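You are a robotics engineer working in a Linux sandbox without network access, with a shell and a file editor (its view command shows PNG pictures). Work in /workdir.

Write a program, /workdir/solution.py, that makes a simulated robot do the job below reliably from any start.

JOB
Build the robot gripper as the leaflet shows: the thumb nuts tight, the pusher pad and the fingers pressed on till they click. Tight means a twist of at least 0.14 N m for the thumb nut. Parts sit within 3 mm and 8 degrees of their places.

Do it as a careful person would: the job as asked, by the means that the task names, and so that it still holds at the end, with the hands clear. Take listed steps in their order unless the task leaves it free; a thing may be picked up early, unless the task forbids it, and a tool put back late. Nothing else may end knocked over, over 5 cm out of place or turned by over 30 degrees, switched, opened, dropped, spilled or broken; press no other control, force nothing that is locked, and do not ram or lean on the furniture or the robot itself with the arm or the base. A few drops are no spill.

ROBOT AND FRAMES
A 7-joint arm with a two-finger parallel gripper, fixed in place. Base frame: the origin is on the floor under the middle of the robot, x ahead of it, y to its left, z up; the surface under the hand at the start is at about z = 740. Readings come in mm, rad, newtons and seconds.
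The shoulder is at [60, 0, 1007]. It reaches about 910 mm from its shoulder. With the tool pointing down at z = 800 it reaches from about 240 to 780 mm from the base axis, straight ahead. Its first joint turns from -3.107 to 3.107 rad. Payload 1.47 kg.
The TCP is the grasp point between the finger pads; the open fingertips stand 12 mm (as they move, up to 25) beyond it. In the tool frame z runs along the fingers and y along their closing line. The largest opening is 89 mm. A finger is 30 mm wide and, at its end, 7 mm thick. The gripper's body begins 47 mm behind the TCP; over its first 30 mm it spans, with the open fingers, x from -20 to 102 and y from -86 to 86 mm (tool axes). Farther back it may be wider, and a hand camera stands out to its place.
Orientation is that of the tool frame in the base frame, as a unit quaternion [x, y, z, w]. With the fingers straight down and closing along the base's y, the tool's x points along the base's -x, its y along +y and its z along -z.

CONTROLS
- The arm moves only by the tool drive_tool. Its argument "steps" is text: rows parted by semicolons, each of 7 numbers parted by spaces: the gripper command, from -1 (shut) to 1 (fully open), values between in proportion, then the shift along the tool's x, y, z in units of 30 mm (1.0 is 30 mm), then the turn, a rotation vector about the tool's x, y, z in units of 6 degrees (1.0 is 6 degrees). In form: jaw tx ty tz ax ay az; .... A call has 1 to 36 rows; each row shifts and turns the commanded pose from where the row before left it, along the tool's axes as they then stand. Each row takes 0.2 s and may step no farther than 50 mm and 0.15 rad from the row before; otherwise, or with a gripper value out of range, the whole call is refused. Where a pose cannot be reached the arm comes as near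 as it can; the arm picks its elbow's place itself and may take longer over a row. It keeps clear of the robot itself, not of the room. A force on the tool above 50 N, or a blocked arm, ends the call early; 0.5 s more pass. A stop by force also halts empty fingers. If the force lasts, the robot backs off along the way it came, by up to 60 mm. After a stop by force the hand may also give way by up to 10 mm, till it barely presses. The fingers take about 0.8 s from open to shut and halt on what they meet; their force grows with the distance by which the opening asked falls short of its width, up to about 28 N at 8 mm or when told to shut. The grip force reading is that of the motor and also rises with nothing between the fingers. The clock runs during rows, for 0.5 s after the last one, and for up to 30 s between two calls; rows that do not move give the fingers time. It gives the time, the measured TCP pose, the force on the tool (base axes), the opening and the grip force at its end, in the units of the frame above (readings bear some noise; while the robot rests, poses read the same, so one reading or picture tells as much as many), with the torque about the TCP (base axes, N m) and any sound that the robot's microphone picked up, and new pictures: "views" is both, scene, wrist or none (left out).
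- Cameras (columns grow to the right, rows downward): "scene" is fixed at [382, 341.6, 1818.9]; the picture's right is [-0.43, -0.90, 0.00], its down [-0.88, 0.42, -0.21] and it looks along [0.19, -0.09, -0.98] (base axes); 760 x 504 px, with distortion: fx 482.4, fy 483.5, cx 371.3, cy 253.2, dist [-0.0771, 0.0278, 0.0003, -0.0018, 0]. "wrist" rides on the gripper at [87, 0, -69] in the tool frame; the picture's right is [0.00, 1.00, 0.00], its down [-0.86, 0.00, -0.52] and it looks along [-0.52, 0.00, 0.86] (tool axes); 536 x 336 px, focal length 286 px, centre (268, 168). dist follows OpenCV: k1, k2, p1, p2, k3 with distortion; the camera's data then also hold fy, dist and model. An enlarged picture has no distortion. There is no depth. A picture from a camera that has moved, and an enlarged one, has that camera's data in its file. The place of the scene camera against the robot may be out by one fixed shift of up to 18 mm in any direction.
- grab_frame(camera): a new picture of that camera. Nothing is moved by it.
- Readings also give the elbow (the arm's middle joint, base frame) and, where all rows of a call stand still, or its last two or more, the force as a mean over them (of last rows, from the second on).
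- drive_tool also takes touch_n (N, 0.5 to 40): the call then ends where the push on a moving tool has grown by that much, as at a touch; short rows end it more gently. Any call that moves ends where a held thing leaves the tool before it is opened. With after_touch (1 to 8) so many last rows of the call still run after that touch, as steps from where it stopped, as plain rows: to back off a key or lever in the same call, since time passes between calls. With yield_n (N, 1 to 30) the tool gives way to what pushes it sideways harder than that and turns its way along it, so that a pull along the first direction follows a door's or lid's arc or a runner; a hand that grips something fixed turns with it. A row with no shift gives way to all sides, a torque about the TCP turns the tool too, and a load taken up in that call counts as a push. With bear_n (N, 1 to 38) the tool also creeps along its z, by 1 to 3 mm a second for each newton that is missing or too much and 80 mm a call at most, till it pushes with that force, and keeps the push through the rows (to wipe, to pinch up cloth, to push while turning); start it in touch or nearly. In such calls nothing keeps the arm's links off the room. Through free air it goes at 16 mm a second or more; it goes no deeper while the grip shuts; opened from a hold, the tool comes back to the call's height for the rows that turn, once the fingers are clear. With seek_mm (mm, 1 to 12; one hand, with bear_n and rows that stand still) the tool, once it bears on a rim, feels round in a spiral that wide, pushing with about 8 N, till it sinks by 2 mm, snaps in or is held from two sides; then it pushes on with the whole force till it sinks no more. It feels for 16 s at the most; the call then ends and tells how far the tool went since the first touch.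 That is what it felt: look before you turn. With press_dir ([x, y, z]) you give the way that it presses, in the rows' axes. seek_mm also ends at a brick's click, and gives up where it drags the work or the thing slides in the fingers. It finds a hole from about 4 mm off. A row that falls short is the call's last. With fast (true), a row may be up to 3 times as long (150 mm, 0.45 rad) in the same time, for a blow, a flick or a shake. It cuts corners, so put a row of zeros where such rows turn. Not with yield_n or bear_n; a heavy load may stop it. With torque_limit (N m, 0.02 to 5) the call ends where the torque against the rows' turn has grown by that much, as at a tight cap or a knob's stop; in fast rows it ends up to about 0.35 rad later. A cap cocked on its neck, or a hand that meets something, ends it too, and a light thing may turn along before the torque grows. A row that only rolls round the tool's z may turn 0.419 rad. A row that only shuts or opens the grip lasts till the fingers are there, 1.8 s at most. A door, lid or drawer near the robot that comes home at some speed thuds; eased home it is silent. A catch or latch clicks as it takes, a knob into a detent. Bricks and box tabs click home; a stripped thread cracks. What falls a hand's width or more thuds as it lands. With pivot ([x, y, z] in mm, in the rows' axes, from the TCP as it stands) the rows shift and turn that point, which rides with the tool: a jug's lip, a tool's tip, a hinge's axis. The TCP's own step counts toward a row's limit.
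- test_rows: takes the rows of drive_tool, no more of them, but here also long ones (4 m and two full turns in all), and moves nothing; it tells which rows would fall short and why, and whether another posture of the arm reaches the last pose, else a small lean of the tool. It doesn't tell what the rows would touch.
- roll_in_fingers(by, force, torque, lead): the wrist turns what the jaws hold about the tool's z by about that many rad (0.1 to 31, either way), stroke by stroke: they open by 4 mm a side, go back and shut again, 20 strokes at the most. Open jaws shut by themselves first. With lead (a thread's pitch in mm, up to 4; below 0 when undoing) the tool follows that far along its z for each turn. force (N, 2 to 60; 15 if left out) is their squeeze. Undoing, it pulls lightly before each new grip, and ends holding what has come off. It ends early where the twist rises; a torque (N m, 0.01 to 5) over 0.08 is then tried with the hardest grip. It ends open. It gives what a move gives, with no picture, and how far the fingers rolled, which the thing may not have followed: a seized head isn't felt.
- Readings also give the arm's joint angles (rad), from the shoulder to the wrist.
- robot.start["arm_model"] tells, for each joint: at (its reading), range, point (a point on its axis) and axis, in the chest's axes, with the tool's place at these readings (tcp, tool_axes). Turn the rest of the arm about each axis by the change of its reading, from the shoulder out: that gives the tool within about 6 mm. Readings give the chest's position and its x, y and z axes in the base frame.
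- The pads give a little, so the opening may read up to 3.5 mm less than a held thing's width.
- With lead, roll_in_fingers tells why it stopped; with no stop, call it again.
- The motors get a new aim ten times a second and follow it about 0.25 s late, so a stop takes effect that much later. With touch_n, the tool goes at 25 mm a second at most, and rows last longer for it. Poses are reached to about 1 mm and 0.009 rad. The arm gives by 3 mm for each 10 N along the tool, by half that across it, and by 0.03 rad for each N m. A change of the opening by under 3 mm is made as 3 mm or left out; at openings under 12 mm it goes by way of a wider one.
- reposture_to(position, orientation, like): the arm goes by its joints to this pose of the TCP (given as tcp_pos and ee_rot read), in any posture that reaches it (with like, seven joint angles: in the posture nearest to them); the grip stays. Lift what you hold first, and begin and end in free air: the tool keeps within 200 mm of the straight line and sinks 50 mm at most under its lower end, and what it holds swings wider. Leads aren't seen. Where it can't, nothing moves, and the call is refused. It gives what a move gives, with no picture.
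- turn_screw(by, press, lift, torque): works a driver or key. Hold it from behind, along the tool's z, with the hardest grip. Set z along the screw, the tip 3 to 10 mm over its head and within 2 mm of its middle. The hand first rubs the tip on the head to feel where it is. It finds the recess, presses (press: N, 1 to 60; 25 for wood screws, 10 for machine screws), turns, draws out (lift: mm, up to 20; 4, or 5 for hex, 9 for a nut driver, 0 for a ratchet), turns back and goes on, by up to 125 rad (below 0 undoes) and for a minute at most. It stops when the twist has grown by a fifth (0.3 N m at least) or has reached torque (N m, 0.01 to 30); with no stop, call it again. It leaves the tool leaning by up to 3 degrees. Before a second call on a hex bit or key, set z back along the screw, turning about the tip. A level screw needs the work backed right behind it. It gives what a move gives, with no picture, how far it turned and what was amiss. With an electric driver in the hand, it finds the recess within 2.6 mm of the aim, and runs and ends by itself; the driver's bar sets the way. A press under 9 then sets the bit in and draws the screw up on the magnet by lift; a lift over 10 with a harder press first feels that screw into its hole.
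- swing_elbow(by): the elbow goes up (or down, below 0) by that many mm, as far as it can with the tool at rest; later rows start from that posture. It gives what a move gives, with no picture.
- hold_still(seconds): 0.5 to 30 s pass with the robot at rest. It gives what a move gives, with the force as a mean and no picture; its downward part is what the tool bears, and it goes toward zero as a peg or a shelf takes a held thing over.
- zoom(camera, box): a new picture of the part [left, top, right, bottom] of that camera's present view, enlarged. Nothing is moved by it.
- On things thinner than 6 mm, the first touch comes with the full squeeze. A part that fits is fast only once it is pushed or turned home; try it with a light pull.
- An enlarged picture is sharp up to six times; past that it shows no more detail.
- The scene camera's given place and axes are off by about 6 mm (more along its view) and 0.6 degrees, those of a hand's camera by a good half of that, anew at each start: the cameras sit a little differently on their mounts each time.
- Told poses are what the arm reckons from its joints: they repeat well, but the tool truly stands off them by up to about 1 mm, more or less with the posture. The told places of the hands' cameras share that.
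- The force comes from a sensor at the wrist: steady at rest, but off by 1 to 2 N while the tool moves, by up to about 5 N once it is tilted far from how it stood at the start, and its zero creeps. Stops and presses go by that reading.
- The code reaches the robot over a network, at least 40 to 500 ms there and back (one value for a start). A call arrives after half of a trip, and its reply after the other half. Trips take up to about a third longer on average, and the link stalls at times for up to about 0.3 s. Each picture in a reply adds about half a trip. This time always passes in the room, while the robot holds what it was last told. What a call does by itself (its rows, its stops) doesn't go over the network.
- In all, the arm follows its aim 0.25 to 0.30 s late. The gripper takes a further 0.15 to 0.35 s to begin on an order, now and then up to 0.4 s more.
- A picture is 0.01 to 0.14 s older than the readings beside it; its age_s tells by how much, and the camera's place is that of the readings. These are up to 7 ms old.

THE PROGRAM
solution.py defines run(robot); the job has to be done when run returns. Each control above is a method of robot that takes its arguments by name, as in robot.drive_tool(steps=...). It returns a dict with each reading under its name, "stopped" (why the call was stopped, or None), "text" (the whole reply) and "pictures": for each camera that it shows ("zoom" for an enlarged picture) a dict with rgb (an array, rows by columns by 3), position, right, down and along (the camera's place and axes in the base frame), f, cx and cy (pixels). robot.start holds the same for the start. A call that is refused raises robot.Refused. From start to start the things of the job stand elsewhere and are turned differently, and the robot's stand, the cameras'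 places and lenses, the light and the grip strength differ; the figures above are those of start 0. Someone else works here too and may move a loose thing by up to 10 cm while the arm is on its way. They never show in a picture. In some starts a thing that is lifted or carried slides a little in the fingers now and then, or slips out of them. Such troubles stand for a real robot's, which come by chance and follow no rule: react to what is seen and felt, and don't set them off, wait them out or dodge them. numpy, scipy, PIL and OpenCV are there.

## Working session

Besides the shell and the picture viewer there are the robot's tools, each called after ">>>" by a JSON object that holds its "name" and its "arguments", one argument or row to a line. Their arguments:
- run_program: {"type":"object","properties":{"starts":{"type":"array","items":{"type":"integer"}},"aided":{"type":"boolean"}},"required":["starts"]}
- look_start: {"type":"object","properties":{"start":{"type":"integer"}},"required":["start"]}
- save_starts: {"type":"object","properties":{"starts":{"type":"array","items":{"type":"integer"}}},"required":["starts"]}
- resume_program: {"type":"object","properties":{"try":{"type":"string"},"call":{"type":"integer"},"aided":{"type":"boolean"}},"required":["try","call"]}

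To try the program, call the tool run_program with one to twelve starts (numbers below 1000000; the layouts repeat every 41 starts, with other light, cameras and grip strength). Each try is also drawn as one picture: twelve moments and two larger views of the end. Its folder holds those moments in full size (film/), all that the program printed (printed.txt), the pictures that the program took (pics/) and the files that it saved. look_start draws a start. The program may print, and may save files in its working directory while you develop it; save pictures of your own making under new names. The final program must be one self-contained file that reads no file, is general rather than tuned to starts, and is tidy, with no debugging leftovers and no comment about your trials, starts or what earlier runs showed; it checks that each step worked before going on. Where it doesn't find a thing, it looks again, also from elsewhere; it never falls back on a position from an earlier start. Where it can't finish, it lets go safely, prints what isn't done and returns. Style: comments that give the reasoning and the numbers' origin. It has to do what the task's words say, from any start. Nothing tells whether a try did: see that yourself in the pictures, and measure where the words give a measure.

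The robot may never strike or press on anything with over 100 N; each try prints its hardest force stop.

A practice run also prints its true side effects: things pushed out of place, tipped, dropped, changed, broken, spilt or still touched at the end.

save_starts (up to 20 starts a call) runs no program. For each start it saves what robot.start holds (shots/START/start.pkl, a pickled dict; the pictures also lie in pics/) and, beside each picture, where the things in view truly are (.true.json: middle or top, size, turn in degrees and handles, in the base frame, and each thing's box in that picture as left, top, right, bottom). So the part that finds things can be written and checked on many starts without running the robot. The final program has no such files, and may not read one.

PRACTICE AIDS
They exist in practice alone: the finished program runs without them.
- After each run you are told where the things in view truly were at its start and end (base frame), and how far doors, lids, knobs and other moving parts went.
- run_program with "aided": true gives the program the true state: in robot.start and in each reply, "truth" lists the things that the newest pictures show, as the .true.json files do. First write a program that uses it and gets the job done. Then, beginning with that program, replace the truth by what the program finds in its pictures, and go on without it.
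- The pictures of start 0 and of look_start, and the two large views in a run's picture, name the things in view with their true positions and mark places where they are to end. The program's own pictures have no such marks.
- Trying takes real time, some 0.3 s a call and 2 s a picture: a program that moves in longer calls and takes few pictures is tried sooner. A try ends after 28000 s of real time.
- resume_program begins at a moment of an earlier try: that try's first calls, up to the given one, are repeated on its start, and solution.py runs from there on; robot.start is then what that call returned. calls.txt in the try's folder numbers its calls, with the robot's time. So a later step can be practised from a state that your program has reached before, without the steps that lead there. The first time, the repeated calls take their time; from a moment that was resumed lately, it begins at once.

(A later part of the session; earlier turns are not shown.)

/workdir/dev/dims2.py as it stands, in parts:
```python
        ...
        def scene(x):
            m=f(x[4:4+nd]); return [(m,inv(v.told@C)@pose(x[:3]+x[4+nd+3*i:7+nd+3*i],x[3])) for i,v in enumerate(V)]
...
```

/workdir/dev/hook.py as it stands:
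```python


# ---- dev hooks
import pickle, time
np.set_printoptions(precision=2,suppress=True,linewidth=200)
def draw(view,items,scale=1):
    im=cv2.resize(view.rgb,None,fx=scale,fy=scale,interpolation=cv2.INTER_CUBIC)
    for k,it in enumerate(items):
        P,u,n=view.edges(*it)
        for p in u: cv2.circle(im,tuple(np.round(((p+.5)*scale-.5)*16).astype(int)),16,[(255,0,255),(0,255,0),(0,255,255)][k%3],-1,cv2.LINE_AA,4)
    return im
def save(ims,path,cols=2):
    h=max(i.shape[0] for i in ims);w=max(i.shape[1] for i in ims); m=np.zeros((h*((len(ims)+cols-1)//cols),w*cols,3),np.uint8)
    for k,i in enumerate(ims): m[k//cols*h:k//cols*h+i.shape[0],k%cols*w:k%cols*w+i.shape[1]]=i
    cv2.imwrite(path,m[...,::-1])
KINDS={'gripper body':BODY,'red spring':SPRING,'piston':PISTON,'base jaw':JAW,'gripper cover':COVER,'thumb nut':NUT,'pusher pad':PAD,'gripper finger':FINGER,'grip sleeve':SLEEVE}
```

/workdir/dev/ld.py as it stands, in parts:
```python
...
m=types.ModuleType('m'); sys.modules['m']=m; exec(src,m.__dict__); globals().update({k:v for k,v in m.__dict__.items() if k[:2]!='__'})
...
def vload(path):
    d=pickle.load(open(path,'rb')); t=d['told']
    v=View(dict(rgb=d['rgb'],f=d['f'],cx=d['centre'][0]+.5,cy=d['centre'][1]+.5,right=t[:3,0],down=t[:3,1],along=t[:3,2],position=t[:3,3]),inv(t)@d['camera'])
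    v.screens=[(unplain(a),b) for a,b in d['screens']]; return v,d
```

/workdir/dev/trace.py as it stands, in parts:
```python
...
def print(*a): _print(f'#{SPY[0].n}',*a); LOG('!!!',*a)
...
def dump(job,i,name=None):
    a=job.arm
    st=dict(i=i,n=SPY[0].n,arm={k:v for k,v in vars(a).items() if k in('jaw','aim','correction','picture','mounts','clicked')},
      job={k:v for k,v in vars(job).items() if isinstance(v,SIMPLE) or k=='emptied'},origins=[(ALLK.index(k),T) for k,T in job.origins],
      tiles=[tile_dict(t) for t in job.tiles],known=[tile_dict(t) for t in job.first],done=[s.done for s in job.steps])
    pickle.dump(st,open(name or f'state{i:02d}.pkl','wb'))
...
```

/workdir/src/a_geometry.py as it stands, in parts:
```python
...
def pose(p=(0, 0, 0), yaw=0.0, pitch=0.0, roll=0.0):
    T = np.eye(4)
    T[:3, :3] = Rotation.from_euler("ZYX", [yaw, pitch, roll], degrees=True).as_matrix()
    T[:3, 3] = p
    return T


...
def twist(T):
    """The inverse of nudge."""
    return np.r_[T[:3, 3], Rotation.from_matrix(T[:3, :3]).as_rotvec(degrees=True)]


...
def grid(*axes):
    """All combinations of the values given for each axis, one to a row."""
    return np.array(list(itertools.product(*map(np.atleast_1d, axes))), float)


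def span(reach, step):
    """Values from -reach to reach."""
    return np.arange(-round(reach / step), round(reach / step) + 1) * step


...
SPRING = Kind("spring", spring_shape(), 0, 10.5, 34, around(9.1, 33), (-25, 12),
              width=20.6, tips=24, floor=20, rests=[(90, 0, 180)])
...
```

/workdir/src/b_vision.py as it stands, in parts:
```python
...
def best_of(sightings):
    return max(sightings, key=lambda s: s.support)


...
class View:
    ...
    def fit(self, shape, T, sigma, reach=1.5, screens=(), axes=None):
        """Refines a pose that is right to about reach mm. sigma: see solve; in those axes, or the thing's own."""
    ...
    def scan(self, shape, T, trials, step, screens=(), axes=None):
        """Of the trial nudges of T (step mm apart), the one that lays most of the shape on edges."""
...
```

```bash
cd /workdir; cat mont.py; for s in 87 89 92 99 106 108; do echo "== $s"; grep -n -B7 "didn't get" runs/052_start$s/trace.txt | grep -E "v[0-9]{3}|TOUCH|didn't" | head -12 | cut -c1-200; done
```

```text
import sys
from PIL import Image
def mont(files,out,cols=2,scale=1.0):
    ims=[Image.open(f).convert('RGB') for f in files]
    W=int(max(i.size[0] for i in ims)*scale);H=int(max(i.size[1] for i in ims)*scale)
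    rows=(len(ims)+cols-1)//cols
    m=Image.new('RGB',(W*cols,H*rows))
    for k,i in enumerate(ims):
        m.paste(i.resize((int(i.size[0]*scale),int(i.size[1]*scale)),Image.LANCZOS),((k%cols)*W,(k//cols)*H))
    m.save(out)
if __name__=='__main__':
    mont(sys.argv[4:],sys.argv[1],int(sys.argv[2]),float(sys.argv[3]))
== 87
604-  v098 fallen thumb nut sup=0.25 at=[ 641.6  -221.04  761.13] yaw=-151.7 d=[  7.93  -1.67   0.     0.     0.   -17.54] px/mm=6.0
605-  v099 fallen thumb nut sup=0.53 at=[ 647.43 -216.72  741.13] yaw=-133.8 d=[ 0.76 -0.5   0.    0.    0.    0.36] px/mm=5.6
606-  v100 thumb nut sup=0.29 at=[ 649.02 -215.42  741.13] yaw=-134.1 d=[-1.27 -0.26  0.    0.    0.    0.  ] px/mm=5.6
607-  #647 drive 11 {'touch_n': 5} t=1188 p=[ 635.3 -230.6  788.1] F=[-0.6  0.3  0.8] w=28.0 M=0.03 G=0.1 stopped in row 9: TOUCH 
609:!!! Setback: the fingers didn't get the fallen thumb nut.
629-  v102 fallen thumb nut sup=0.54 at=[ 647.47 -216.55  741.13] yaw=-133.5 d=[ 0.55 -0.5   0.    0.    0.    0.26] px/mm=5.9
630-  v103 thumb nut sup=0.33 at=[ 647.26 -216.45  741.13] yaw=-133.7 d=[ 0.62 -0.71  0.    0.    0.    0.  ] px/mm=5.9
631-  #678 drive 10 {'touch_n': 5} t=1236 p=[ 639.  -225.1  786.8] F=[-0.6  0.3  1.4] w=27.6 M=0.02 G=0.1 stopped in row 8: TOUCH 
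633:!!! Setback: the fingers didn't get the fallen thumb nut.
712-  v119 fallen thumb nut sup=0.26 at=[ 641.17 -219.46  761.13] yaw=-180.0 d=[ 8.54  0.58  0.    0.    0.   -0.  ] px/mm=4.3
713-  v120 fallen thumb nut sup=0.41 at=[ 650.57 -217.16  741.13] yaw=-180.0 d=[-0.86 -1.71  0.    0.    0.   -0.  ] px/mm=4.0
714-  v121 thumb nut sup=0.42 at=[ 646.82 -218.    741.13] yaw=-180.0 d=[ 2.9  -0.88  0.    0.    0.   -0.  ] px/mm=4.0
== 89
107-  v019 fallen piston sup=0.74 at=[566.9   82.39 742.56] yaw=-100.0 d=[ 1.81  0.07  0.    0.    0.   -0.01] px/mm=2.5
108-  v020 piston sup=0.11 at=[571.03  76.22 742.56] yaw=-100.0 d=[ 7.18  5.21  0.    0.    0.   -0.  ] px/mm=2.5
109-  #123 drive 9 {'touch_n': 5} t=235 p=[568.8  93.9 788.9] F=[-1.3 -1.6  1.2] w=52.6 M=-0.08 G=0.0 stopped in row 6: TOUCH 
111:!!! Setback: the fingers didn't get the fallen piston.
181-  v029 fallen piston sup=0.74 at=[571.25  82.21 742.56] yaw=-101.1 d=[ 1.9  -0.08  0.    0.    0.   -0.09] px/mm=2.5
182-  v030 piston sup=0.10 at=[575.16  76.32 742.56] yaw=-101.0 d=[6.94 4.89 0.   0.   0.   0.  ] px/mm=2.5
183-  #212 drive 9 {'touch_n': 5} t=429 p=[573.8  94.9 790.6] F=[-0.9 -1.5  1.4] w=52.6 M=-0.04 G=0.1 stopped in row 6: TOUCH 
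185:!!! Setback: the fingers didn't get the fallen piston.
255-  v039 fallen piston sup=0.73 at=[578.96  80.5  742.56] yaw=-104.8 d=[ 2.2  -0.01  0.    0.    0.    0.  ] px/mm=2.5
256-  v040 piston sup=0.10 at=[583.6   73.22 742.56] yaw=-104.8 d=[ 8.04  6.34  0.    0.    0.   -0.  ] px/mm=2.5
257-  #301 drive 9 {'touch_n': 5} t=628 p=[582.7  92.4 789.7] F=[-1.1 -0.7  0.3] w=52.6 M=-0.06 G=0.0 stopped in row 6: TOUCH 
259:!!! Setback: the fingers didn't get the fallen piston.
== 92
111-  v016 finger sup=0.40 at=[549.17 -89.69 760.63] yaw=-135.4 d=[-8.3  -2.1   0.    0.    0.    2.35] px/mm=4.3
112-  v017 finger sup=0.81 at=[540.71 -98.14 740.63] yaw=-135.2 d=[ 3.65 -1.54  0.    0.    0.    2.5 ] px/mm=3.9
113-  v018 finger sup=0.28 at=[549.13 -89.68 760.63] yaw=44.8 d=[8.27 2.14 0.   0.   0.   2.54] px/mm=4.3
114-  v019 finger sup=0.52 at=[540.67 -98.2  740.63] yaw=44.8 d=[-3.71  1.52  0.    0.    0.    2.49] px/mm=3.9
116-  #137 drive 13 {'touch_n': 5} t=299 p=[541.3 -97.5 783. ] F=[-0.5  0.3  1. ] w=24.4 M=0.01 G=0.2 stopped in row 11: TOUCH 
118:!!! Setback: the fingers didn't get the finger.
138-  v021 finger sup=0.34 at=[546.73 -92.81 760.63] yaw=-135.9 d=[-6.28  7.19  0.    0.    0.   -0.04] px/mm=4.3
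139-  v022 finger sup=0.76 at=[540.73 -98.29 740.63] yaw=-135.6 d=[1.83 6.95 0.   0.   0.   0.25] px/mm=3.9
140-  v023 finger sup=0.26 at=[546.71 -92.85 760.63] yaw=44.1 d=[ 6.24 -7.2   0.    0.    0.    0.01] px/mm=4.3
141-  v024 finger sup=0.50 at=[540.67 -98.29 740.63] yaw=44.3 d=[-1.87 -6.9   0.    0.    0.    0.17] px/mm=3.9
143-  #169 drive 13 {'touch_n': 5} t=378 p=[540.7 -98.9 783.1] F=[-0.6  0.   1.4] w=24.8 M=0.01 G=0.4 stopped in row 11: TOUCH 
145:!!! Setback: the fingers didn't get the finger.
== 99
49-  v007 thumb nut sup=0.38 at=[703.92  95.96 760.73] yaw=-0.0 d=[8.   7.94 0.   0.   0.   0.  ] px/mm=4.5
50-  v008 thumb nut sup=0.41 at=[695.33  96.17 740.73] yaw=-0.0 d=[-0.59  8.15  0.    0.    0.    0.  ] px/mm=4.1
56:!!! Setback: the fingers didn't get the thumb nut.
114-  v013 fallen thumb nut sup=0.80 at=[615.62 124.5  740.73] yaw=148.0 d=[ 0.58 -0.1   0.    0.    0.    2.02] px/mm=6.0
115-  v014 thumb nut sup=0.48 at=[614.59 124.94 740.73] yaw=146.0 d=[ 1.68  0.11  0.    0.    0.   -0.  ] px/mm=6.0
116-  #144 drive 10 {'touch_n': 5} t=283 p=[600.4 134.3 786.6] F=[-0.1 -0.3  0.8] w=28.4 M=0.01 G=0.1 stopped in row 8: TOUCH 
118:!!! Setback: the fingers didn't get the fallen thumb nut.
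138-  v016 fallen thumb nut sup=0.78 at=[615.74 124.24 740.73] yaw=147.0 d=[-0.04  0.28  0.    0.    0.    1.09] px/mm=5.9
139-  v017 thumb nut sup=0.38 at=[615.01 124.41 740.73] yaw=145.9 d=[0.66 0.54 0.   0.   0.   0.  ] px/mm=5.9
140-  #175 drive 10 {'touch_n': 5} t=337 p=[605.5 129.9 784.9] F=[ 0.  -0.5  1.8] w=28.0 M=0.0 G=0.1 stopped in row 8: TOUCH 
142:!!! Setback: the fingers didn't get the fallen thumb nut.
162-  v019 fallen thumb nut sup=0.79 at=[615.53 124.39 740.73] yaw=148.3 d=[0.23 0.03 0.   0.   0.   2.36] px/mm=6.0
== 106
324-  v044 fallen finger sup=0.91 at=[ 470.22 -198.02  741.22] yaw=107.7 d=[-1.09 -0.14  0.    0.    0.   -0.66] px/mm=4.8
325-  v045 finger sup=0.21 at=[ 464.05 -200.5   741.22] yaw=104.4 d=[-1.51  6.49  0.    0.    0.   -3.89] px/mm=4.8
326-  #375 drive 10 {'touch_n': 5} t=730 p=[ 470.  -194.7  778.3] F=[-0.1  0.1  2. ] w=39.3 M=-0.04 G=0.2 stopped in row 9: TOUCH 
328:!!! Setback: the fingers didn't get the fallen finger.
348-  v047 fallen finger sup=0.52 at=[ 476.8  -195.41  741.22] yaw=107.6 d=[-0.63  0.18  0.    0.    0.   -0.59] px/mm=4.4
349-  v048 finger sup=0.11 at=[ 477.68 -194.01  741.22] yaw=100.0 d=[ 0.42 -1.09  0.    0.    0.   -8.18] px/mm=4.4
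350-  #406 drive 9 {'touch_n': 5} t=792 p=[ 476.  -191.6  779.6] F=[ 0.3  0.  -0.1] w=24.3 M=-0.01 G=0.1 stopped in row 8: TOUCH 
352:!!! Setback: the fingers didn't get the fallen finger.
372-  v050 fallen finger sup=0.84 at=[ 472.26 -199.82  741.22] yaw=107.6 d=[-1.01 -0.13  0.    0.    0.   -0.82] px/mm=4.6
373-  v051 finger sup=0.17 at=[ 464.54 -197.11  741.22] yaw=104.5 d=[ 4.01  6.33  0.    0.    0.   -3.91] px/mm=4.6
374-  #437 drive 11 {'touch_n': 5} t=854 p=[ 473.5 -201.   782.3] F=[0.6 0.2 0.8] w=38.4 M=-0.01 G=0.3 stopped in row 9: TOUCH 
376:!!! Setback: the fingers didn't get the fallen finger.
== 108
205-  v033 fallen sleeve sup=0.74 at=[ 435.38 -142.96  761.  ] yaw=-19.2 d=[ 0.28  0.21  0.    0.    0.   -0.04] px/mm=5.9
206-  v034 fallen sleeve sup=0.19 at=[ 433.23 -142.63  741.  ] yaw=-27.5 d=[-1.85 -0.18  0.    0.    0.   -8.28] px/mm=5.6
207-  v035 sleeve sup=0.24 at=[ 437.05 -143.57  761.  ] yaw=-19.2 d=[2.07 0.18 0.   0.   0.   0.  ] px/mm=5.9
208-  #232 drive 9 {'touch_n': 5} t=497 p=[ 449.6 -148.4  804.6] F=[-0.8  0.5  0.7] w=27.2 M=-0.01 G=0.1 stopped in row 7: TOUCH 
210:!!! Setback: the fingers didn't get the fallen sleeve.
230-  v037 fallen sleeve sup=0.77 at=[ 435.04 -143.14  761.  ] yaw=-19.1 d=[ 1.56 -0.09  0.    0.    0.    0.13] px/mm=5.8
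231-  v038 fallen sleeve sup=0.12 at=[ 424.94 -140.73  741.  ] yaw=-32.8 d=[ -8.76  -1.13   0.     0.     0.   -13.61] px/mm=5.4
232-  v039 sleeve sup=0.29 at=[ 435.96 -143.43  761.  ] yaw=-19.2 d=[ 2.54 -0.06  0.    0.    0.    0.  ] px/mm=5.8
233-  #263 drive 10 {'touch_n': 5} t=548 p=[ 443.7 -146.1  803.3] F=[-0.7  0.5  0.8] w=27.2 M=0.0 G=0.1 stopped in row 8: TOUCH 
235:!!! Setback: the fingers didn't get the fallen sleeve.
255-  v041 fallen sleeve sup=0.78 at=[ 435.02 -142.97  761.  ] yaw=-19.2 d=[ 1.61  0.14  0.    0.    0.   -0.08] px/mm=5.9
256-  v042 fallen sleeve sup=0.19 at=[ 432.41 -143.05  741.  ] yaw=-30.8 d=[ -0.82  -0.79   0.     0.     0.   -11.68] px/mm=5.6
```

```bash
cd /workdir; python3 mont.py pics/m.png 3 0.8 runs/052_start87/v099.jpg runs/052_start89/v019.jpg runs/052_start92/v017.jpg runs/052_start99/v013.jpg runs/052_start106/v044.jpg runs/052_start108/v033.jpg runs/052_start83/$(cd runs/052_start83; ls v*.jpg | sed -n 6p) runs/052_start99/v008.jpg runs/052_start108/$(cd runs/052_start108; ls v*.jpg | tail -20 | head -1); python3 - <<'E'
import json,glob
f=sorted(glob.glob('/workdir/shots/*/pics/*scene.true.json')+glob.glob('/workdir/shots/*/*scene.true.json'))
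print(len(f),f[:2])
d=json.load(open(f[0]))
for t in (d if isinstance(d,list) else d.get('things',d)): print({k:v for k,v in t.items() if k!='box'})
E
```

```text
20 ['/workdir/shots/0/pics/000_scene.true.json', '/workdir/shots/1/pics/000_scene.true.json']
{'name': 'gripper body', 'centre': [655.0, 87.0, 780.0], 'size': [192.0, 132.0, 81.0], 'yaw': -36.0, 'tilt': 0, 'foot_top_z': [740.0, 821.0]}
{'name': 'red spring', 'centre': [754.0, 341.0, 777.0], 'size': [21.0, 21.0, 34.0], 'yaw': -86.0, 'tilt': 0, 'foot_top_z': [760.0, 794.0]}
{'name': 'piston', 'centre': [674.0, 336.0, 796.0], 'size': [44.0, 44.0, 72.0], 'yaw': -86.0, 'tilt': 0, 'foot_top_z': [760.0, 832.0]}
{'name': 'base jaw', 'centre': [558.0, 509.0, 779.0], 'size': [40.0, 24.0, 38.0], 'yaw': -86.0, 'tilt': 0, 'foot_top_z': [760.0, 798.0]}
{'name': 'grip sleeve', 'centre': [635.0, -133.0, 770.0], 'size': [18.0, 18.0, 20.0], 'yaw': -95.0, 'tilt': 0, 'foot_top_z': [760.0, 780.0]}
{'name': 'base jaw', 'centre': [563.0, 424.0, 779.0], 'size': [40.0, 24.0, 38.0], 'yaw': -86.0, 'tilt': 0, 'foot_top_z': [760.0, 798.0]}
{'name': 'grip sleeve', 'centre': [628.0, -218.0, 770.0], 'size': [18.0, 18.0, 20.0], 'yaw': -95.0, 'tilt': 0, 'foot_top_z': [760.0, 780.0]}
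{'name': 'base jaw', 'centre': [569.0, 339.0, 779.0], 'size': [40.0, 24.0, 38.0], 'yaw': -86.0, 'tilt': 0, 'foot_top_z': [760.0, 798.0]}
{'name': 'grip sleeve', 'centre': [621.0, -303.0, 770.0], 'size': [18.0, 18.0, 20.0], 'yaw': -95.0, 'tilt': 0, 'foot_top_z': [760.0, 780.0]}
{'name': 'gripper cover', 'centre': [695.0, 478.0, 770.0], 'size': [123.0, 123.0, 20.0], 'yaw': -86.0, 'tilt': 0, 'foot_top_z': [760.0, 780.0]}
{'name': 'gripper finger', 'centre': [555.0, -127.0, 778.0], 'size': [30.0, 16.0, 37.0], 'yaw': -95.0, 'tilt': 0, 'foot_top_z': [760.0, 797.0]}
{'name': 'thumb nut', 'centre': [715.0, -140.0, 767.0], 'size': [20.0, 20.0, 14.0], 'yaw': -95.0, 'tilt': 0, 'foot_top_z': [760.0, 774.0]}
{'name': 'gripper finger', 'centre': [548.0, -211.0, 778.0], 'size': [30.0, 16.0, 37.0], 'yaw': -95.0, 'tilt': 0, 'foot_top_z': [760.0, 797.0]}
{'name': 'thumb nut', 'centre': [707.0, -225.0, 767.0], 'size': [20.0, 20.0, 14.0], 'yaw': -95.0, 'tilt': 0, 'foot_top_z': [760.0, 774.0]}
{'name': 'gripper finger', 'centre': [541.0, -296.0, 778.0], 'size': [30.0, 16.0, 37.0], 'yaw': -95.0, 'tilt': 0, 'foot_top_z': [760.0, 797.0]}
{'name': 'thumb nut', 'centre': [700.0, -309.0, 767.0], 'size': [20.0, 20.0, 14.0], 'yaw': -95.0, 'tilt': 0, 'foot_top_z': [760.0, 774.0]}
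```

View /workdir/pics/m.png

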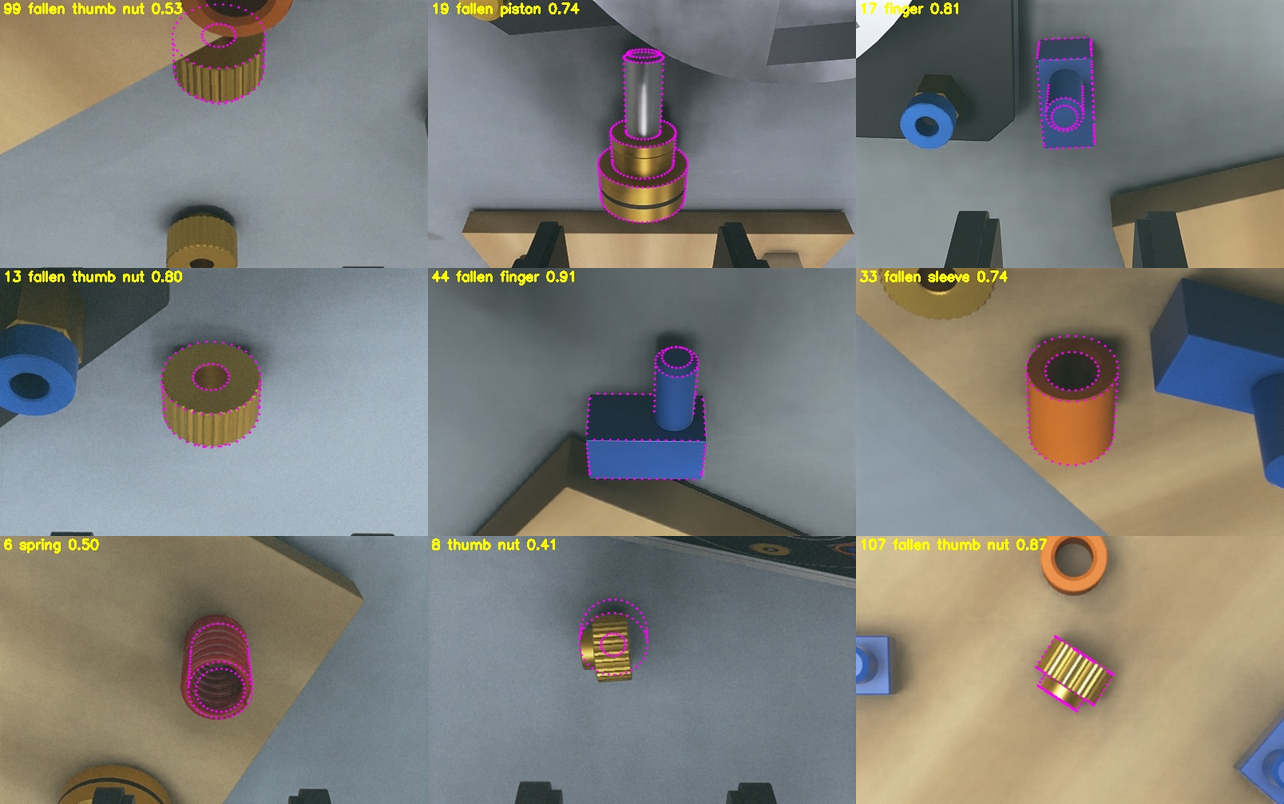

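View /workdir/start0/pics/000_scene.png

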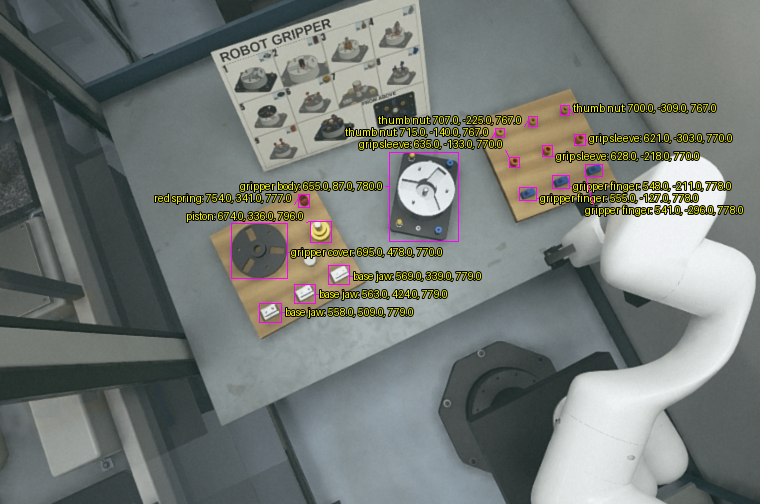

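```bash
cd /workdir; for s in 051_start106 052_start96 052_start85 052_start83 052_start101 052_start103 052_start110 052_start89 051_start82 051_start85 051_start94 051_start103; do echo "== $s"; grep -E "stray spring|fallen spring|STAND spring|DROP spring" runs/$s/trace.txt | cut -c1-170 | head -14; done; grep -l "fallen spring" runs/*/trace.txt
```

```text
== 051_start106
DROP spring f=0.29
stray spring [685. 134.] U=0.00 
stray spring [582.  -5.] U=0.33 0@21 0.55 | 0@1 0.45
  v008 fallen spring sup=0.55 at=[569.66  -4.66 761.25] yaw=-127.2 d=[ 0.  0. -0. -0.  0. -0.] px/mm=3.4
STAND spring 0 [569.66  -4.66 761.16] -127
  v009 fallen spring sup=0.08 at=[565.88  -9.5  761.16] yaw=-127.2 d=[ 6.14 -0.08  0.    0.    0.    0.03] px/mm=5.1
== 052_start96
DROP spring f=0.36
stray spring [676. 198.] U=0.00 
stray spring [671. 101.] U=0.32 0@1 0.52 | 0@21 0.48
  v012 fallen spring sup=0.52 at=[681.37 112.92 740.76] yaw=142.6 d=[0. 0. 0. 0. 0. 0.] px/mm=3.3
STAND spring 0 [681.37 112.92 740.64] 143
  v013 fallen spring sup=0.23 at=[675.49 107.23 740.64] yaw=147.4 d=[1.21 8.08 0.   0.   0.   4.84] px/mm=5.0
STAND spring 0 [680.9  111.84 760.64] 142
  v015 fallen spring sup=0.20 at=[673.58 108.13 760.64] yaw=129.6 d=[  3.5    7.43   0.     0.     0.   -12.48] px/mm=5.0
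  v016 fallen spring sup=0.22 at=[675.52 107.03 740.64] yaw=147.5 d=[1.29 7.1  0.   0.   0.   5.36] px/mm=4.7
== 052_start85
DROP spring f=0.55
stray spring [647. 323.] U=0.00 
stray spring [617. 214.] U=0.45 0@2 0.53 | 0@21 0.46
  v009 fallen spring sup=0.53 at=[617.91 216.98 741.8 ] yaw=176.7 d=[-0. -0.  0.  0. -0. -0.] px/mm=3.3
STAND spring 0 [617.91 216.98 741.39] 177
  v010 fallen spring sup=0.59 at=[618.15 218.42 741.39] yaw=173.4 d=[-0.15 -1.45  0.    0.    0.   -3.3 ] px/mm=5.0
!!! Setback: a fallen spring had to be stood up.
stray spring [618. 218.] U=0.58 
stray spring [647. 323.] U=0.00 
== 052_start83
DROP spring f=0.45
stray spring [633. 349.] U=0.00 
stray spring [619. 283.] U=0.45 0@21 0.69 | 0@1 0.68
  v009 fallen spring sup=0.69 at=[624.69 299.88 761.28] yaw=176.1 d=[ 0.  0.  0.  0. -0. -0.] px/mm=3.4
STAND spring 0 [624.69 299.88 761.39] 176
  v010 fallen spring sup=0.35 at=[632.58 304.16 761.39] yaw=-177.9 d=[-7.59 -4.81  0.    0.    0.    5.97] px/mm=5.1
  v011 fallen spring sup=0.32 at=[626.16 303.53 741.39] yaw=-175.5 d=[-1.22 -3.74  0.    0.    0.    8.43] px/mm=4.7
STAND spring 0 [624.06 297.63 741.39] 176
  v013 fallen spring sup=0.29 at=[628.17 303.76 741.39] yaw=-177.0 d=[-3.66 -6.4   0.    0.    0.    7.02] px/mm=5.0
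== 052_start101
DROP spring f=0.29
stray spring [685. 325.] U=0.00 
stray spring [665. 301.] U=0.62 0@21 0.29 | 0@1 0.27
  v009 fallen spring sup=0.29 at=[670.81 290.1  760.84] yaw=133.6 d=[-0.  0.  0.  0.  0. -0.] px/mm=3.4
== 052_start103
== 052_start110
DROP spring f=0.05
stray spring [633. 300.] U=0.84 
== 052_start89
DROP spring f=0.09
stray spring [671. 187.] U=0.88 
== 051_start82
== 051_start85
== 051_start94
== 051_start103
DROP spring f=0.09
stray spring [691. 381.] U=0.00 
stray spring [666. 358.] U=0.25 0@1 0.72 | 0@21 0.53
  v008 fallen spring sup=0.72 at=[663.03 355.09 741.32] yaw=46.5 d=[ 0. -0.  0.  0. -0. -0.] px/mm=3.2
STAND spring 0 [663.03 355.09 741.17] 47
  v009 fallen spring sup=0.25 at=[663.52 354.03 741.17] yaw=-137.0 d=[ 0.43  1.08  0.    0.    0.   -3.57] px/mm=5.1
STAND spring 0 [662.66 354.45 761.17] 46
  v011 fallen spring sup=0.61 at=[661.91 353.38 761.17] yaw=-135.2 d=[ 1.29  0.21  0.    0.    0.   -1.44] px/mm=5.0
!!! Setback: the fingers didn't get the fallen spring.
stray spring [662. 353.] U=0.42 0@1 0.70 | 0@21 0.51
  v015 fallen spring sup=0.70 at=[663.04 355.1  741.3 ] yaw=46.9 d=[ 0.  0.  0.  0. -0.  0.] px/mm=3.3
STAND spring 0 [663.04 355.1  741.17] 47
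  v016 fallen spring sup=0.27 at=[666.22 361.34 741.17] yaw=-134.8 d=[-6.73 -1.94  0.    0.    0.   -1.73] px/mm=5.1
STAND spring 0 [661.18 345.75 761.17] 134
runs/024_start15/trace.txt
runs/026_start15/trace.txt
runs/029_start45/trace.txt
runs/051_start103/trace.txt
runs/051_start106/trace.txt
runs/052_start101/trace.txt
runs/052_start83/trace.txt
runs/052_start85/trace.txt
runs/052_start96/trace.txt
```

```bash
cd /workdir; python3 mont.py pics/m.png 4 0.62 runs/051_start106/v00{8,9}.jpg runs/052_start96/v01{2,3}.jpg runs/052_start85/v0{09,10}.jpg runs/052_start83/v0{09,10}.jpg runs/051_start103/v0{08,09}.jpg runs/052_start101/v009.jpg runs/051_start103/v016.jpg; cat dev/ld.py; grep -E "fallen spring" runs/024_start15/trace.txt runs/026_start15/trace.txt runs/029_start45/trace.txt | cut -c1-160 | head
```

```text
import sys,types,json,pickle,glob,re
src=''.join(open(f'/workdir/src/{n}').read() for n in('a_geometry.py','b_vision.py','c_arm.py','d_job.py'))+open('/workdir/dev/hook.py').read()
m=types.ModuleType('m'); sys.modules['m']=m; exec(src,m.__dict__); globals().update({k:v for k,v in m.__dict__.items() if k[:2]!='__'})
BYNAME={k.name:k for k in KINDS.values()}
def unplain(d):
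    s=Shape(); s.points,s.tangents,s.solids=d['points'],d['tangents'],[Solid(*x) for x in d['solids']]; return s
def vload(path):
    d=pickle.load(open(path,'rb')); t=d['told']
    v=View(dict(rgb=d['rgb'],f=d['f'],cx=d['centre'][0]+.5,cy=d['centre'][1]+.5,right=t[:3,0],down=t[:3,1],along=t[:3,2],position=t[:3,3]),inv(t)@d['camera'])
    v.screens=[(unplain(a),b) for a,b in d['screens']]; return v,d
runs/024_start15/trace.txt:stray [383. 399.] fallen spring[0]@-0 0.78 | fallen pusher pad[0]@20 0.70 | fallen pusher pad[0]@-0 0.68 | fallen jaw[0]@-0 0.65
runs/024_start15/trace.txt:  v001 fallen spring sup=0.78 at=[382.72 399.04 739.52] yaw=37.3 d=[0. 0. 0. 0. 0. 0.] px/mm=3.4
runs/024_start15/trace.txt:STAND fallen spring [382.72 399.04 739.52] 37.339321668553424
runs/024_start15/trace.txt:  v002 fallen spring sup=0.11 at=[379.72 397.55 739.52] yaw=42.3 d=[-3.29  0.63  0.    0.    0.    4.96] px/mm=5.1
runs/024_start15/trace.txt:stray [425. 344.] pusher pad[]@20 0.76 | fallen thumb nut[0]@-0 0.67 | fallen spring[0]@-0 0.66 | fallen thumb nut[0]@20 0.61
runs/026_start15/trace.txt:  v015 fallen spring sup=0.25 at=[508.1  274.55 739.56] yaw=-174.9 d=[-0.  0.  0.  0.  0. -0.] px/mm=3.3
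runs/029_start45/trace.txt:  v008 fallen spring sup=0.76 at=[466.75 394.7  740.81] yaw=95.8 d=[ 0.  0.  0. -0.  0.  0.] px/mm=3.4
runs/029_start45/trace.txt:  v009 fallen spring sup=0.82 at=[910.52 -19.78 740.95] yaw=85.9 d=[ 0. -0. -0. -0.  0. -0.] px/mm=3.0
```

View /workdir/pics/m.png

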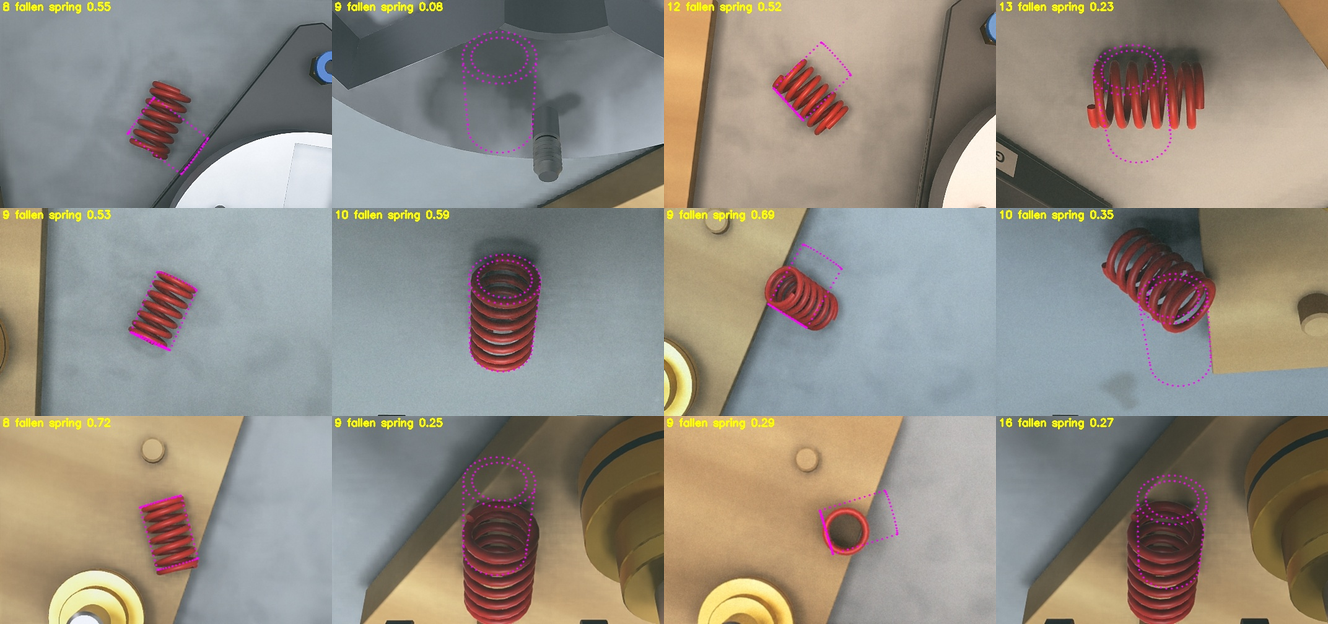

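```bash
cd /workdir; for f in runs/0[3-5]*/trace.txt; do awk -v f=$f '/held moved/ && prev ~ / spring sup/ {print f, prev, $0} {prev=$0}' $f; done | sed -E 's/at=.*px\/mm=[0-9.]+//; s/runs\///; s/\/trace.txt//' | cut -c1-130 | tail -70
```

```text
032_start10   v006 spring sup=0.54    held moved [0.02 0.41 0.62] [ 0.    0.04 -0.  ]
032_start18   v006 spring sup=0.65    held moved [0.06 0.39 0.04] [-0.    0.07  0.  ]
032_start41   v006 spring sup=0.56    held moved [-0.04 -0.24 -0.51] [-0.   -0.05 -0.  ]
032_start44   v006 spring sup=0.54    held moved [-0.03  0.21 -0.39] [-0.   -0.04 -0.  ]
032_start47   v009 spring sup=0.62    held moved [ 0.05  0.71 -0.05] [-0.    0.08  0.  ]
032_start48   v006 spring sup=0.58    held moved [-0.03  0.03  0.3 ] [-0.   -0.03 -0.  ]
032_start52   v006 spring sup=0.52    held moved [ 0.04 -0.04  0.05] [-0.    0.04 -0.  ]
032_start57   v006 spring sup=0.60    held moved [-0.08 -0.42 -0.18] [ 0.   -0.09  0.  ]
045_start42   v006 spring sup=0.55    held moved [ 0.05 -0.01  0.28] [0.   0.09 0.  ]
045_start49   v009 spring sup=0.57    held moved [-0.11  0.42  1.45] [ 0.   -0.14  0.  ]
045_start50   v006 spring sup=0.60    held moved [ 0.06 -0.27 -0.35] [-0.    0.08 -0.  ]
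045_start53   v006 spring sup=0.57    held moved [-0.04  0.13  0.11] [ 0.   -0.08  0.  ]
045_start54   v006 spring sup=0.52    held moved [-0.02 -0.14  0.11] [ 0.   -0.03 -0.  ]
045_start55   v009 spring sup=0.52    held moved [ 0.05 -0.76  0.38] [ 0.    0.07 -0.  ]
045_start56   v006 spring sup=0.56    held moved [ 0.06 -0.49  0.18] [-0.    0.06 -0.  ]
045_start59   v006 spring sup=0.60    held moved [ 0.    0.68 -0.45] [0.   0.01 0.  ]
050_start21   v006 spring sup=0.52    held moved [-0.02 -0.17 -0.51] [-0.   -0.01 -0.  ]
050_start22   v009 spring sup=0.59    held moved [0.03 0.01 0.14] [ 0.    0.02 -0.  ]
050_start24   v009 spring sup=0.60    held moved [ 0.06 -0.17  1.19] [ 0.    0.08 -0.  ]
050_start25   v009 spring sup=0.54    held moved [ 0.02  0.39 -0.38] [-0.    0.01 -0.  ]
051_start82   v006 spring sup=0.60    held moved [-0.13  0.15  0.47] [ 0.   -0.18  0.  ]
051_start85   v006 spring sup=0.59    held moved [ 0.04  0.07 -0.12] [-0.    0.06 -0.  ]
051_start89   v006 spring sup=0.59    held moved [0.07 0.1  1.37] [ 0.    0.07 -0.  ]
051_start94   v009 spring sup=0.67    held moved [-0.09  0.28 -1.21] [ 0.   -0.13  0.  ]
052_start101   v012 spring sup=0.55    held moved [ 0.07 -0.18 -0.04] [-0.    0.09 -0.  ]
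052_start110   v011 spring sup=0.57    held moved [0.04 0.06 0.48] [0.   0.04 0.  ]
052_start85   v016 spring sup=0.68    held moved [-6.1   0.09 -4.04] [  0.   -22.09   0.  ]
052_start85   v018 spring sup=0.75    held moved [-7.91  0.41  3.17] [ -0.   -13.01   0.  ]
052_start89   v011 spring sup=0.71    held moved [-0.07  0.41  1.05] [ 0.   -0.15  0.  ]
```

```bash
cd /workdir; grep -n -A32 "had to be stood up" runs/052_start85/trace.txt | tail -5 | cut -c1-190; grep -n -B3 -A40 "stray spring \[647. 323.\]" runs/052_start85/trace.txt | tail -42 | cut -c1-190
```

```text
98-  #117 drive 4  t=221 p=[616.3 203.9 820.1] F=[-0.2 -0.2 -0.2] w=20.4 M=-0.02 G=27.2  
99-  #118 drive 15  t=224 p=[487.9  59.5 896.2] F=[-0.3  0.3 -0.3] w=20.4 M=-0.02 G=26.7  
100-  v016 spring sup=0.68 at=[482.92  64.05 851.15] yaw=-45.1 d=[-6.11 -0.09  4.03  0.   22.09 -0.  ] px/mm=5.5
101-  held moved [-6.1   0.09 -4.04] [  0.   -22.09   0.  ]
102-  v017 body sup=0.91 at=[487.32  59.01 741.41] yaw=-45.3 d=[ 0.11 -0.33  0.02  0.    0.    0.01] px/mm=2.1
90-  #111 drive 5  t=207 p=[ 595.2  295.7 1065.7] F=[ 0.1  0.1 -0.1] w=88.4 M=-0.01 G=0.1  
91:stray spring [647. 323.] U=0.00 
92-  #113 drive 10  t=213 p=[620.7 204.8 880.6] F=[-0.2  0.2  0. ] w=29.6 M=0.0 G=0.0  
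93-  v014 spring sup=0.41 at=[625.35 208.44 761.39] yaw=-0.0 d=[4.9  3.09 0.   0.   0.   0.  ] px/mm=3.8
94-  v015 spring sup=0.61 at=[616.41 204.32 741.39] yaw=-0.0 d=[-4.04 -1.03  0.    0.    0.    0.  ] px/mm=3.5
95-  plan wrist=0 lean=0 clutter=0.00
96-  #115 drive 13 {'touch_n': 5} t=218 p=[616.5 203.9 790.3] F=[ 0.   0.4 -0.1] w=29.6 M=-0.01 G=0.2  
97-  #116 drive 1  t=219 p=[616.6 203.9 790.5] F=[-0.2  0.2  0.3] w=20.4 M=-0.01 G=26.9  
98-  #117 drive 4  t=221 p=[616.3 203.9 820.1] F=[-0.2 -0.2 -0.2] w=20.4 M=-0.02 G=27.2  
99-  #118 drive 15  t=224 p=[487.9  59.5 896.2] F=[-0.3  0.3 -0.3] w=20.4 M=-0.02 G=26.7  
100-  v016 spring sup=0.68 at=[482.92  64.05 851.15] yaw=-45.1 d=[-6.11 -0.09  4.03  0.   22.09 -0.  ] px/mm=5.5
101-  held moved [-6.1   0.09 -4.04] [  0.   -22.09   0.  ]
102-  v017 body sup=0.91 at=[487.32  59.01 741.41] yaw=-45.3 d=[ 0.11 -0.33  0.02  0.    0.    0.01] px/mm=2.1
103-  #121 drive 5  t=227 p=[479.9  67.1 891.2] F=[-0.7 -0.4 -0.5] w=20.4 M=0.04 G=27.1  
104-  #122 drive 4  t=229 p=[479.2  66.7 852.7] F=[-1.  0.  0.] w=20.4 M=0.04 G=26.9  
105-  #123 drive 15 {'touch_n': 6} t=231 p=[479.4  66.9 844.8] F=[-1.   0.3  0.7] w=20.4 M=0.03 G=26.3 stopped in row 7: TOUCH 
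106-  #124 drive 3  t=232 p=[479.3  67.1 857.1] F=[-1.   0.  -0.6] w=20.4 M=0.03 G=27.4  
107-  #125 drive 4  t=234 p=[479.9  66.4 852.7] F=[-0.6 -0.1  0. ] w=20.4 M=0.02 G=27.6  
108-  #126 drive 15 {'touch_n': 6} t=236 p=[480.1  67.  844.4] F=[-0.9  0.2  1.1] w=20.4 M=0.02 G=26.7 stopped in row 8: TOUCH 
109-  #127 drive 3  t=237 p=[479.2  65.6 857.3] F=[-0.6  0.2 -0.5] w=20.4 M=0.01 G=26.9  
110-  #128 drive 4  t=239 p=[479.   67.6 852.6] F=[-0.7 -0.3 -0.3] w=20.4 M=0.04 G=27.4  
111-  #129 drive 15 {'touch_n': 6} t=241 p=[479.3  68.3 844.5] F=[-1.   0.1  0.8] w=20.4 M=0.04 G=26.8 stopped in row 8: TOUCH 
112-  #130 drive 3  t=242 p=[478.7  67.5 856.9] F=[-0.7  0.  -0.3] w=20.4 M=0.02 G=27.2  
113-  #131 drive 4  t=244 p=[480.   67.7 852.4] F=[-0.8 -0.1 -0.3] w=20.4 M=0.04 G=26.3  
114-  #132 drive 14 {'touch_n': 6} t=246 p=[480.2  66.9 844.5] F=[-1.4 -0.1  0.4] w=20.4 M=0.05 G=27.4 stopped in row 8: TOUCH 
115-  #133 drive 3  t=248 p=[480.1  68.1 857.2] F=[-1.2  0.   0. ] w=20.4 M=0.05 G=26.5  
116-  #134 drive 4  t=249 p=[478.7  66.9 852.6] F=[-0.8 -0.1 -0.3] w=20.4 M=0.03 G=26.6  
117-  #135 drive 15 {'touch_n': 6} t=251 p=[479.1  66.5 844.6] F=[-1.   0.   0.9] w=20.4 M=0.04 G=27.0 stopped in row 7: TOUCH 
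118-  #136 drive 3  t=253 p=[478.9  67.1 857.2] F=[-0.7 -0.1 -0.6] w=20.4 M=0.02 G=26.7  
119-  #137 drive 4  t=254 p=[480.   66.6 852.4] F=[-0.9  0.2 -0.2] w=20.4 M=0.02 G=26.8  
120-  #138 drive 14 {'touch_n': 6} t=256 p=[480.1  66.5 844.5] F=[-0.8 -0.4  0.6] w=20.4 M=0.02 G=26.6 stopped in row 7: TOUCH 
121-  #139 drive 3  t=258 p=[480.8  66.9 857.2] F=[-1.1  0.  -0.6] w=20.4 M=0.04 G=27.0  
122-  #140 drive 4  t=259 p=[478.6  66.6 852.9] F=[-0.8 -0.1 -0.3] w=20.4 M=0.02 G=26.9  
123-  #141 drive 15 {'touch_n': 6} t=261 p=[478.5  66.5 844.7] F=[-0.9  0.1  0.8] w=20.4 M=0.04 G=27.1 stopped in row 6: TOUCH 
124-  #142 drive 3  t=262 p=[478.7  68.3 857.4] F=[-1.1 -0.1 -0.2] w=20.4 M=0.04 G=27.0  
125-  #143 drive 4  t=264 p=[479.8  66.2 852.3] F=[-1.  -0.2 -0.7] w=20.4 M=0.04 G=27.3  
126-  #144 drive 14 {'touch_n': 6} t=266 p=[479.5  66.1 844.4] F=[-0.8  0.   0.6] w=20.4 M=0.04 G=26.9 stopped in row 7: TOUCH 
127-  #145 drive 3  t=267 p=[479.5  65.8 857.2] F=[-1.1 -0.1 -0.3] w=20.4 M=0.03 G=26.6  
128-  #146 drive 4  t=269 p=[479.5  68.4 852.6] F=[-0.9 -0.1 -0.2] w=20.4 M=0.03 G=27.0  
129-  #147 drive 15 {'touch_n': 6} t=271 p=[479.5  68.1 844.4] F=[-0.9  0.4  0.7] w=20.4 M=0.02 G=26.9 stopped in row 8: TOUCH 
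130-  #148 drive 3  t=272 p=[478.8  67.8 857.2] F=[-1.  -0.4 -0.3] w=20.4 M=0.04 G=27.0  
131-  #149 drive 6  t=274 p=[479.6  67.  891.5] F=[-1.   0.  -0.7] w=20.4 M=0.03 G=26.7  
```

```bash
cd /workdir; cat > dev/s1.py <<'E'
exec(open('/workdir/dev/ld.py').read())
files=[]
for f in sorted(glob.glob('runs/0[3-5]*/trace.txt')):
    L=open(f).read().split('\n')
    for a,b in zip(L,L[1:]):
        if 'held moved' in b and ' spring sup' in a: files.append(f.replace('trace.txt',a.split()[0]+'.pkl'))
pickle.dump(files,open('dev/heldspring.pkl','wb'))
ims=[]
for f in files:
    try: view,d=vload(f)
    except Exception as e: print(f,e); continue
    kind=SPRING; T=d['T']; pads=d['tool']@pose((0,0,15))
    def look(T,trials,sigma):
        T=view.scan(kind.shape,T,trials,0.6,axes=pads); return view.fit(kind.shape,T,sigma,1.2,axes=pads)
    seen=look(T,grid(0,span(0.6,0.6),np.arange(-1.2,8,0.4),0,0,0),(0.08,0.3,0.25,0,0.2,0))
    slides=grid(span(6,0.6),0,np.arange(-4.2,9,0.6),0,0,0)
    o=best_of(look(pads@pose(pitch=s)@inv(pads)@T,slides,(1,.3,1,0,1,0)) for s in span(24,3))
    print(f,round(seen.support,2),round(o.support,2),twist(inv(pads)@o.pose@inv(T)@pads))
    if 'start85' in f or len(ims)<4: ims.append(draw(view,[(kind.shape,seen.pose),(kind.shape,o.pose)]))
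save(ims[:9],'pics/m.png',3)
E
python3 dev/s1.py
```

```text
runs/032_start10/v006.pkl 0.54 0.63 [ 2.34  0.34  3.9  -0.   -8.4  -0.  ]
runs/032_start18/v006.pkl 0.65 0.66 [ 1.7   0.46 -0.42  0.   -6.19 -0.  ]
runs/032_start41/v006.pkl 0.56 0.69 [-1.9   0.06  2.64 -0.   -8.9  -0.  ]
runs/032_start44/v006.pkl 0.54 0.57 [ 1.54  0.06  3.62  0.   -8.49 -0.  ]
runs/032_start47/v009.pkl 0.62 0.67 [ 1.49  0.57  4.19 -0.   -7.8   0.  ]
runs/032_start48/v006.pkl 0.58 0.61 [-1.87 -0.02  1.22  0.    2.54 -0.  ]
runs/032_start52/v006.pkl 0.52 0.58 [-1.51 -0.03  0.23  0.    3.35  0.  ]
runs/032_start57/v006.pkl 0.6 0.67 [  5.62  -0.09  -1.72  -0.   -16.45   0.  ]
runs/045_start42/v006.pkl 0.55 0.61 [ 2.8  -0.02  2.79  0.   -8.49  0.  ]
runs/045_start49/v009.pkl 0.57 0.66 [ 1.14  0.38  4.44  0.   -5.32  0.  ]
runs/045_start50/v006.pkl 0.6 0.61 [ 1.85 -0.13  3.14 -0.   -7.95  0.  ]
runs/045_start53/v006.pkl 0.57 0.64 [ 0.92  0.25  4.35 -0.   -7.26  0.  ]
runs/045_start54/v006.pkl 0.52 0.61 [ 0.59  0.07  4.58 -0.   -6.95 -0.  ]
runs/045_start55/v009.pkl 0.52 0.6 [  5.98  -0.31  -1.71   0.   -18.23  -0.  ]
runs/045_start56/v006.pkl 0.56 0.62 [-1.19 -0.44  0.76 -0.    2.16 -0.  ]
runs/045_start59/v006.pkl 0.6 0.59 [ 1.32  0.59  3.7   0.   -8.25  0.  ]
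runs/050_start21/v006.pkl 0.52 0.65 [  5.14   0.48   7.25  -0.   -23.9   -0.  ]
runs/050_start22/v009.pkl 0.59 0.63 [ 0.23  0.05 -0.61 -0.    0.5  -0.  ]
runs/050_start24/v009.pkl 0.6 0.59 [ 3.06  0.03 -0.94 -0.   -3.18 -0.  ]
runs/050_start25/v009.pkl 0.54 0.67 [ 0.81  0.42  0.68 -0.   -2.33 -0.  ]
runs/051_start82/v006.pkl 0.6 0.69 [  1.71   0.31   7.64   0.   -18.91  -0.  ]
runs/051_start85/v006.pkl 0.59 0.66 [ 2.76  0.2  -1.88 -0.   -3.08 -0.  ]
runs/051_start89/v006.pkl 0.59 0.64 [ 1.35  0.15 -0.56  0.   -0.25 -0.  ]
runs/051_start94/v009.pkl 0.67 0.79 [  6.03   0.3   -2.96   0.   -14.98   0.  ]
runs/052_start101/v012.pkl 0.55 0.58 [ 3.36 -0.05 -2.2   0.   -3.68 -0.  ]
runs/052_start110/v011.pkl 0.57 0.64 [ 0.78  0.19  5.06  0.   -7.37  0.  ]
runs/052_start85/v016.pkl 0.5 0.68 [  6.72   0.09  -1.49   0.   -22.09   0.  ]
runs/052_start85/v018.pkl 0.64 0.75 [ -1.3    0.41   5.34  -0.   -13.01   0.  ]
runs/052_start89/v011.pkl 0.71 0.72 [ 1.64  0.45  3.29 -0.   -6.6   0.  ]
```

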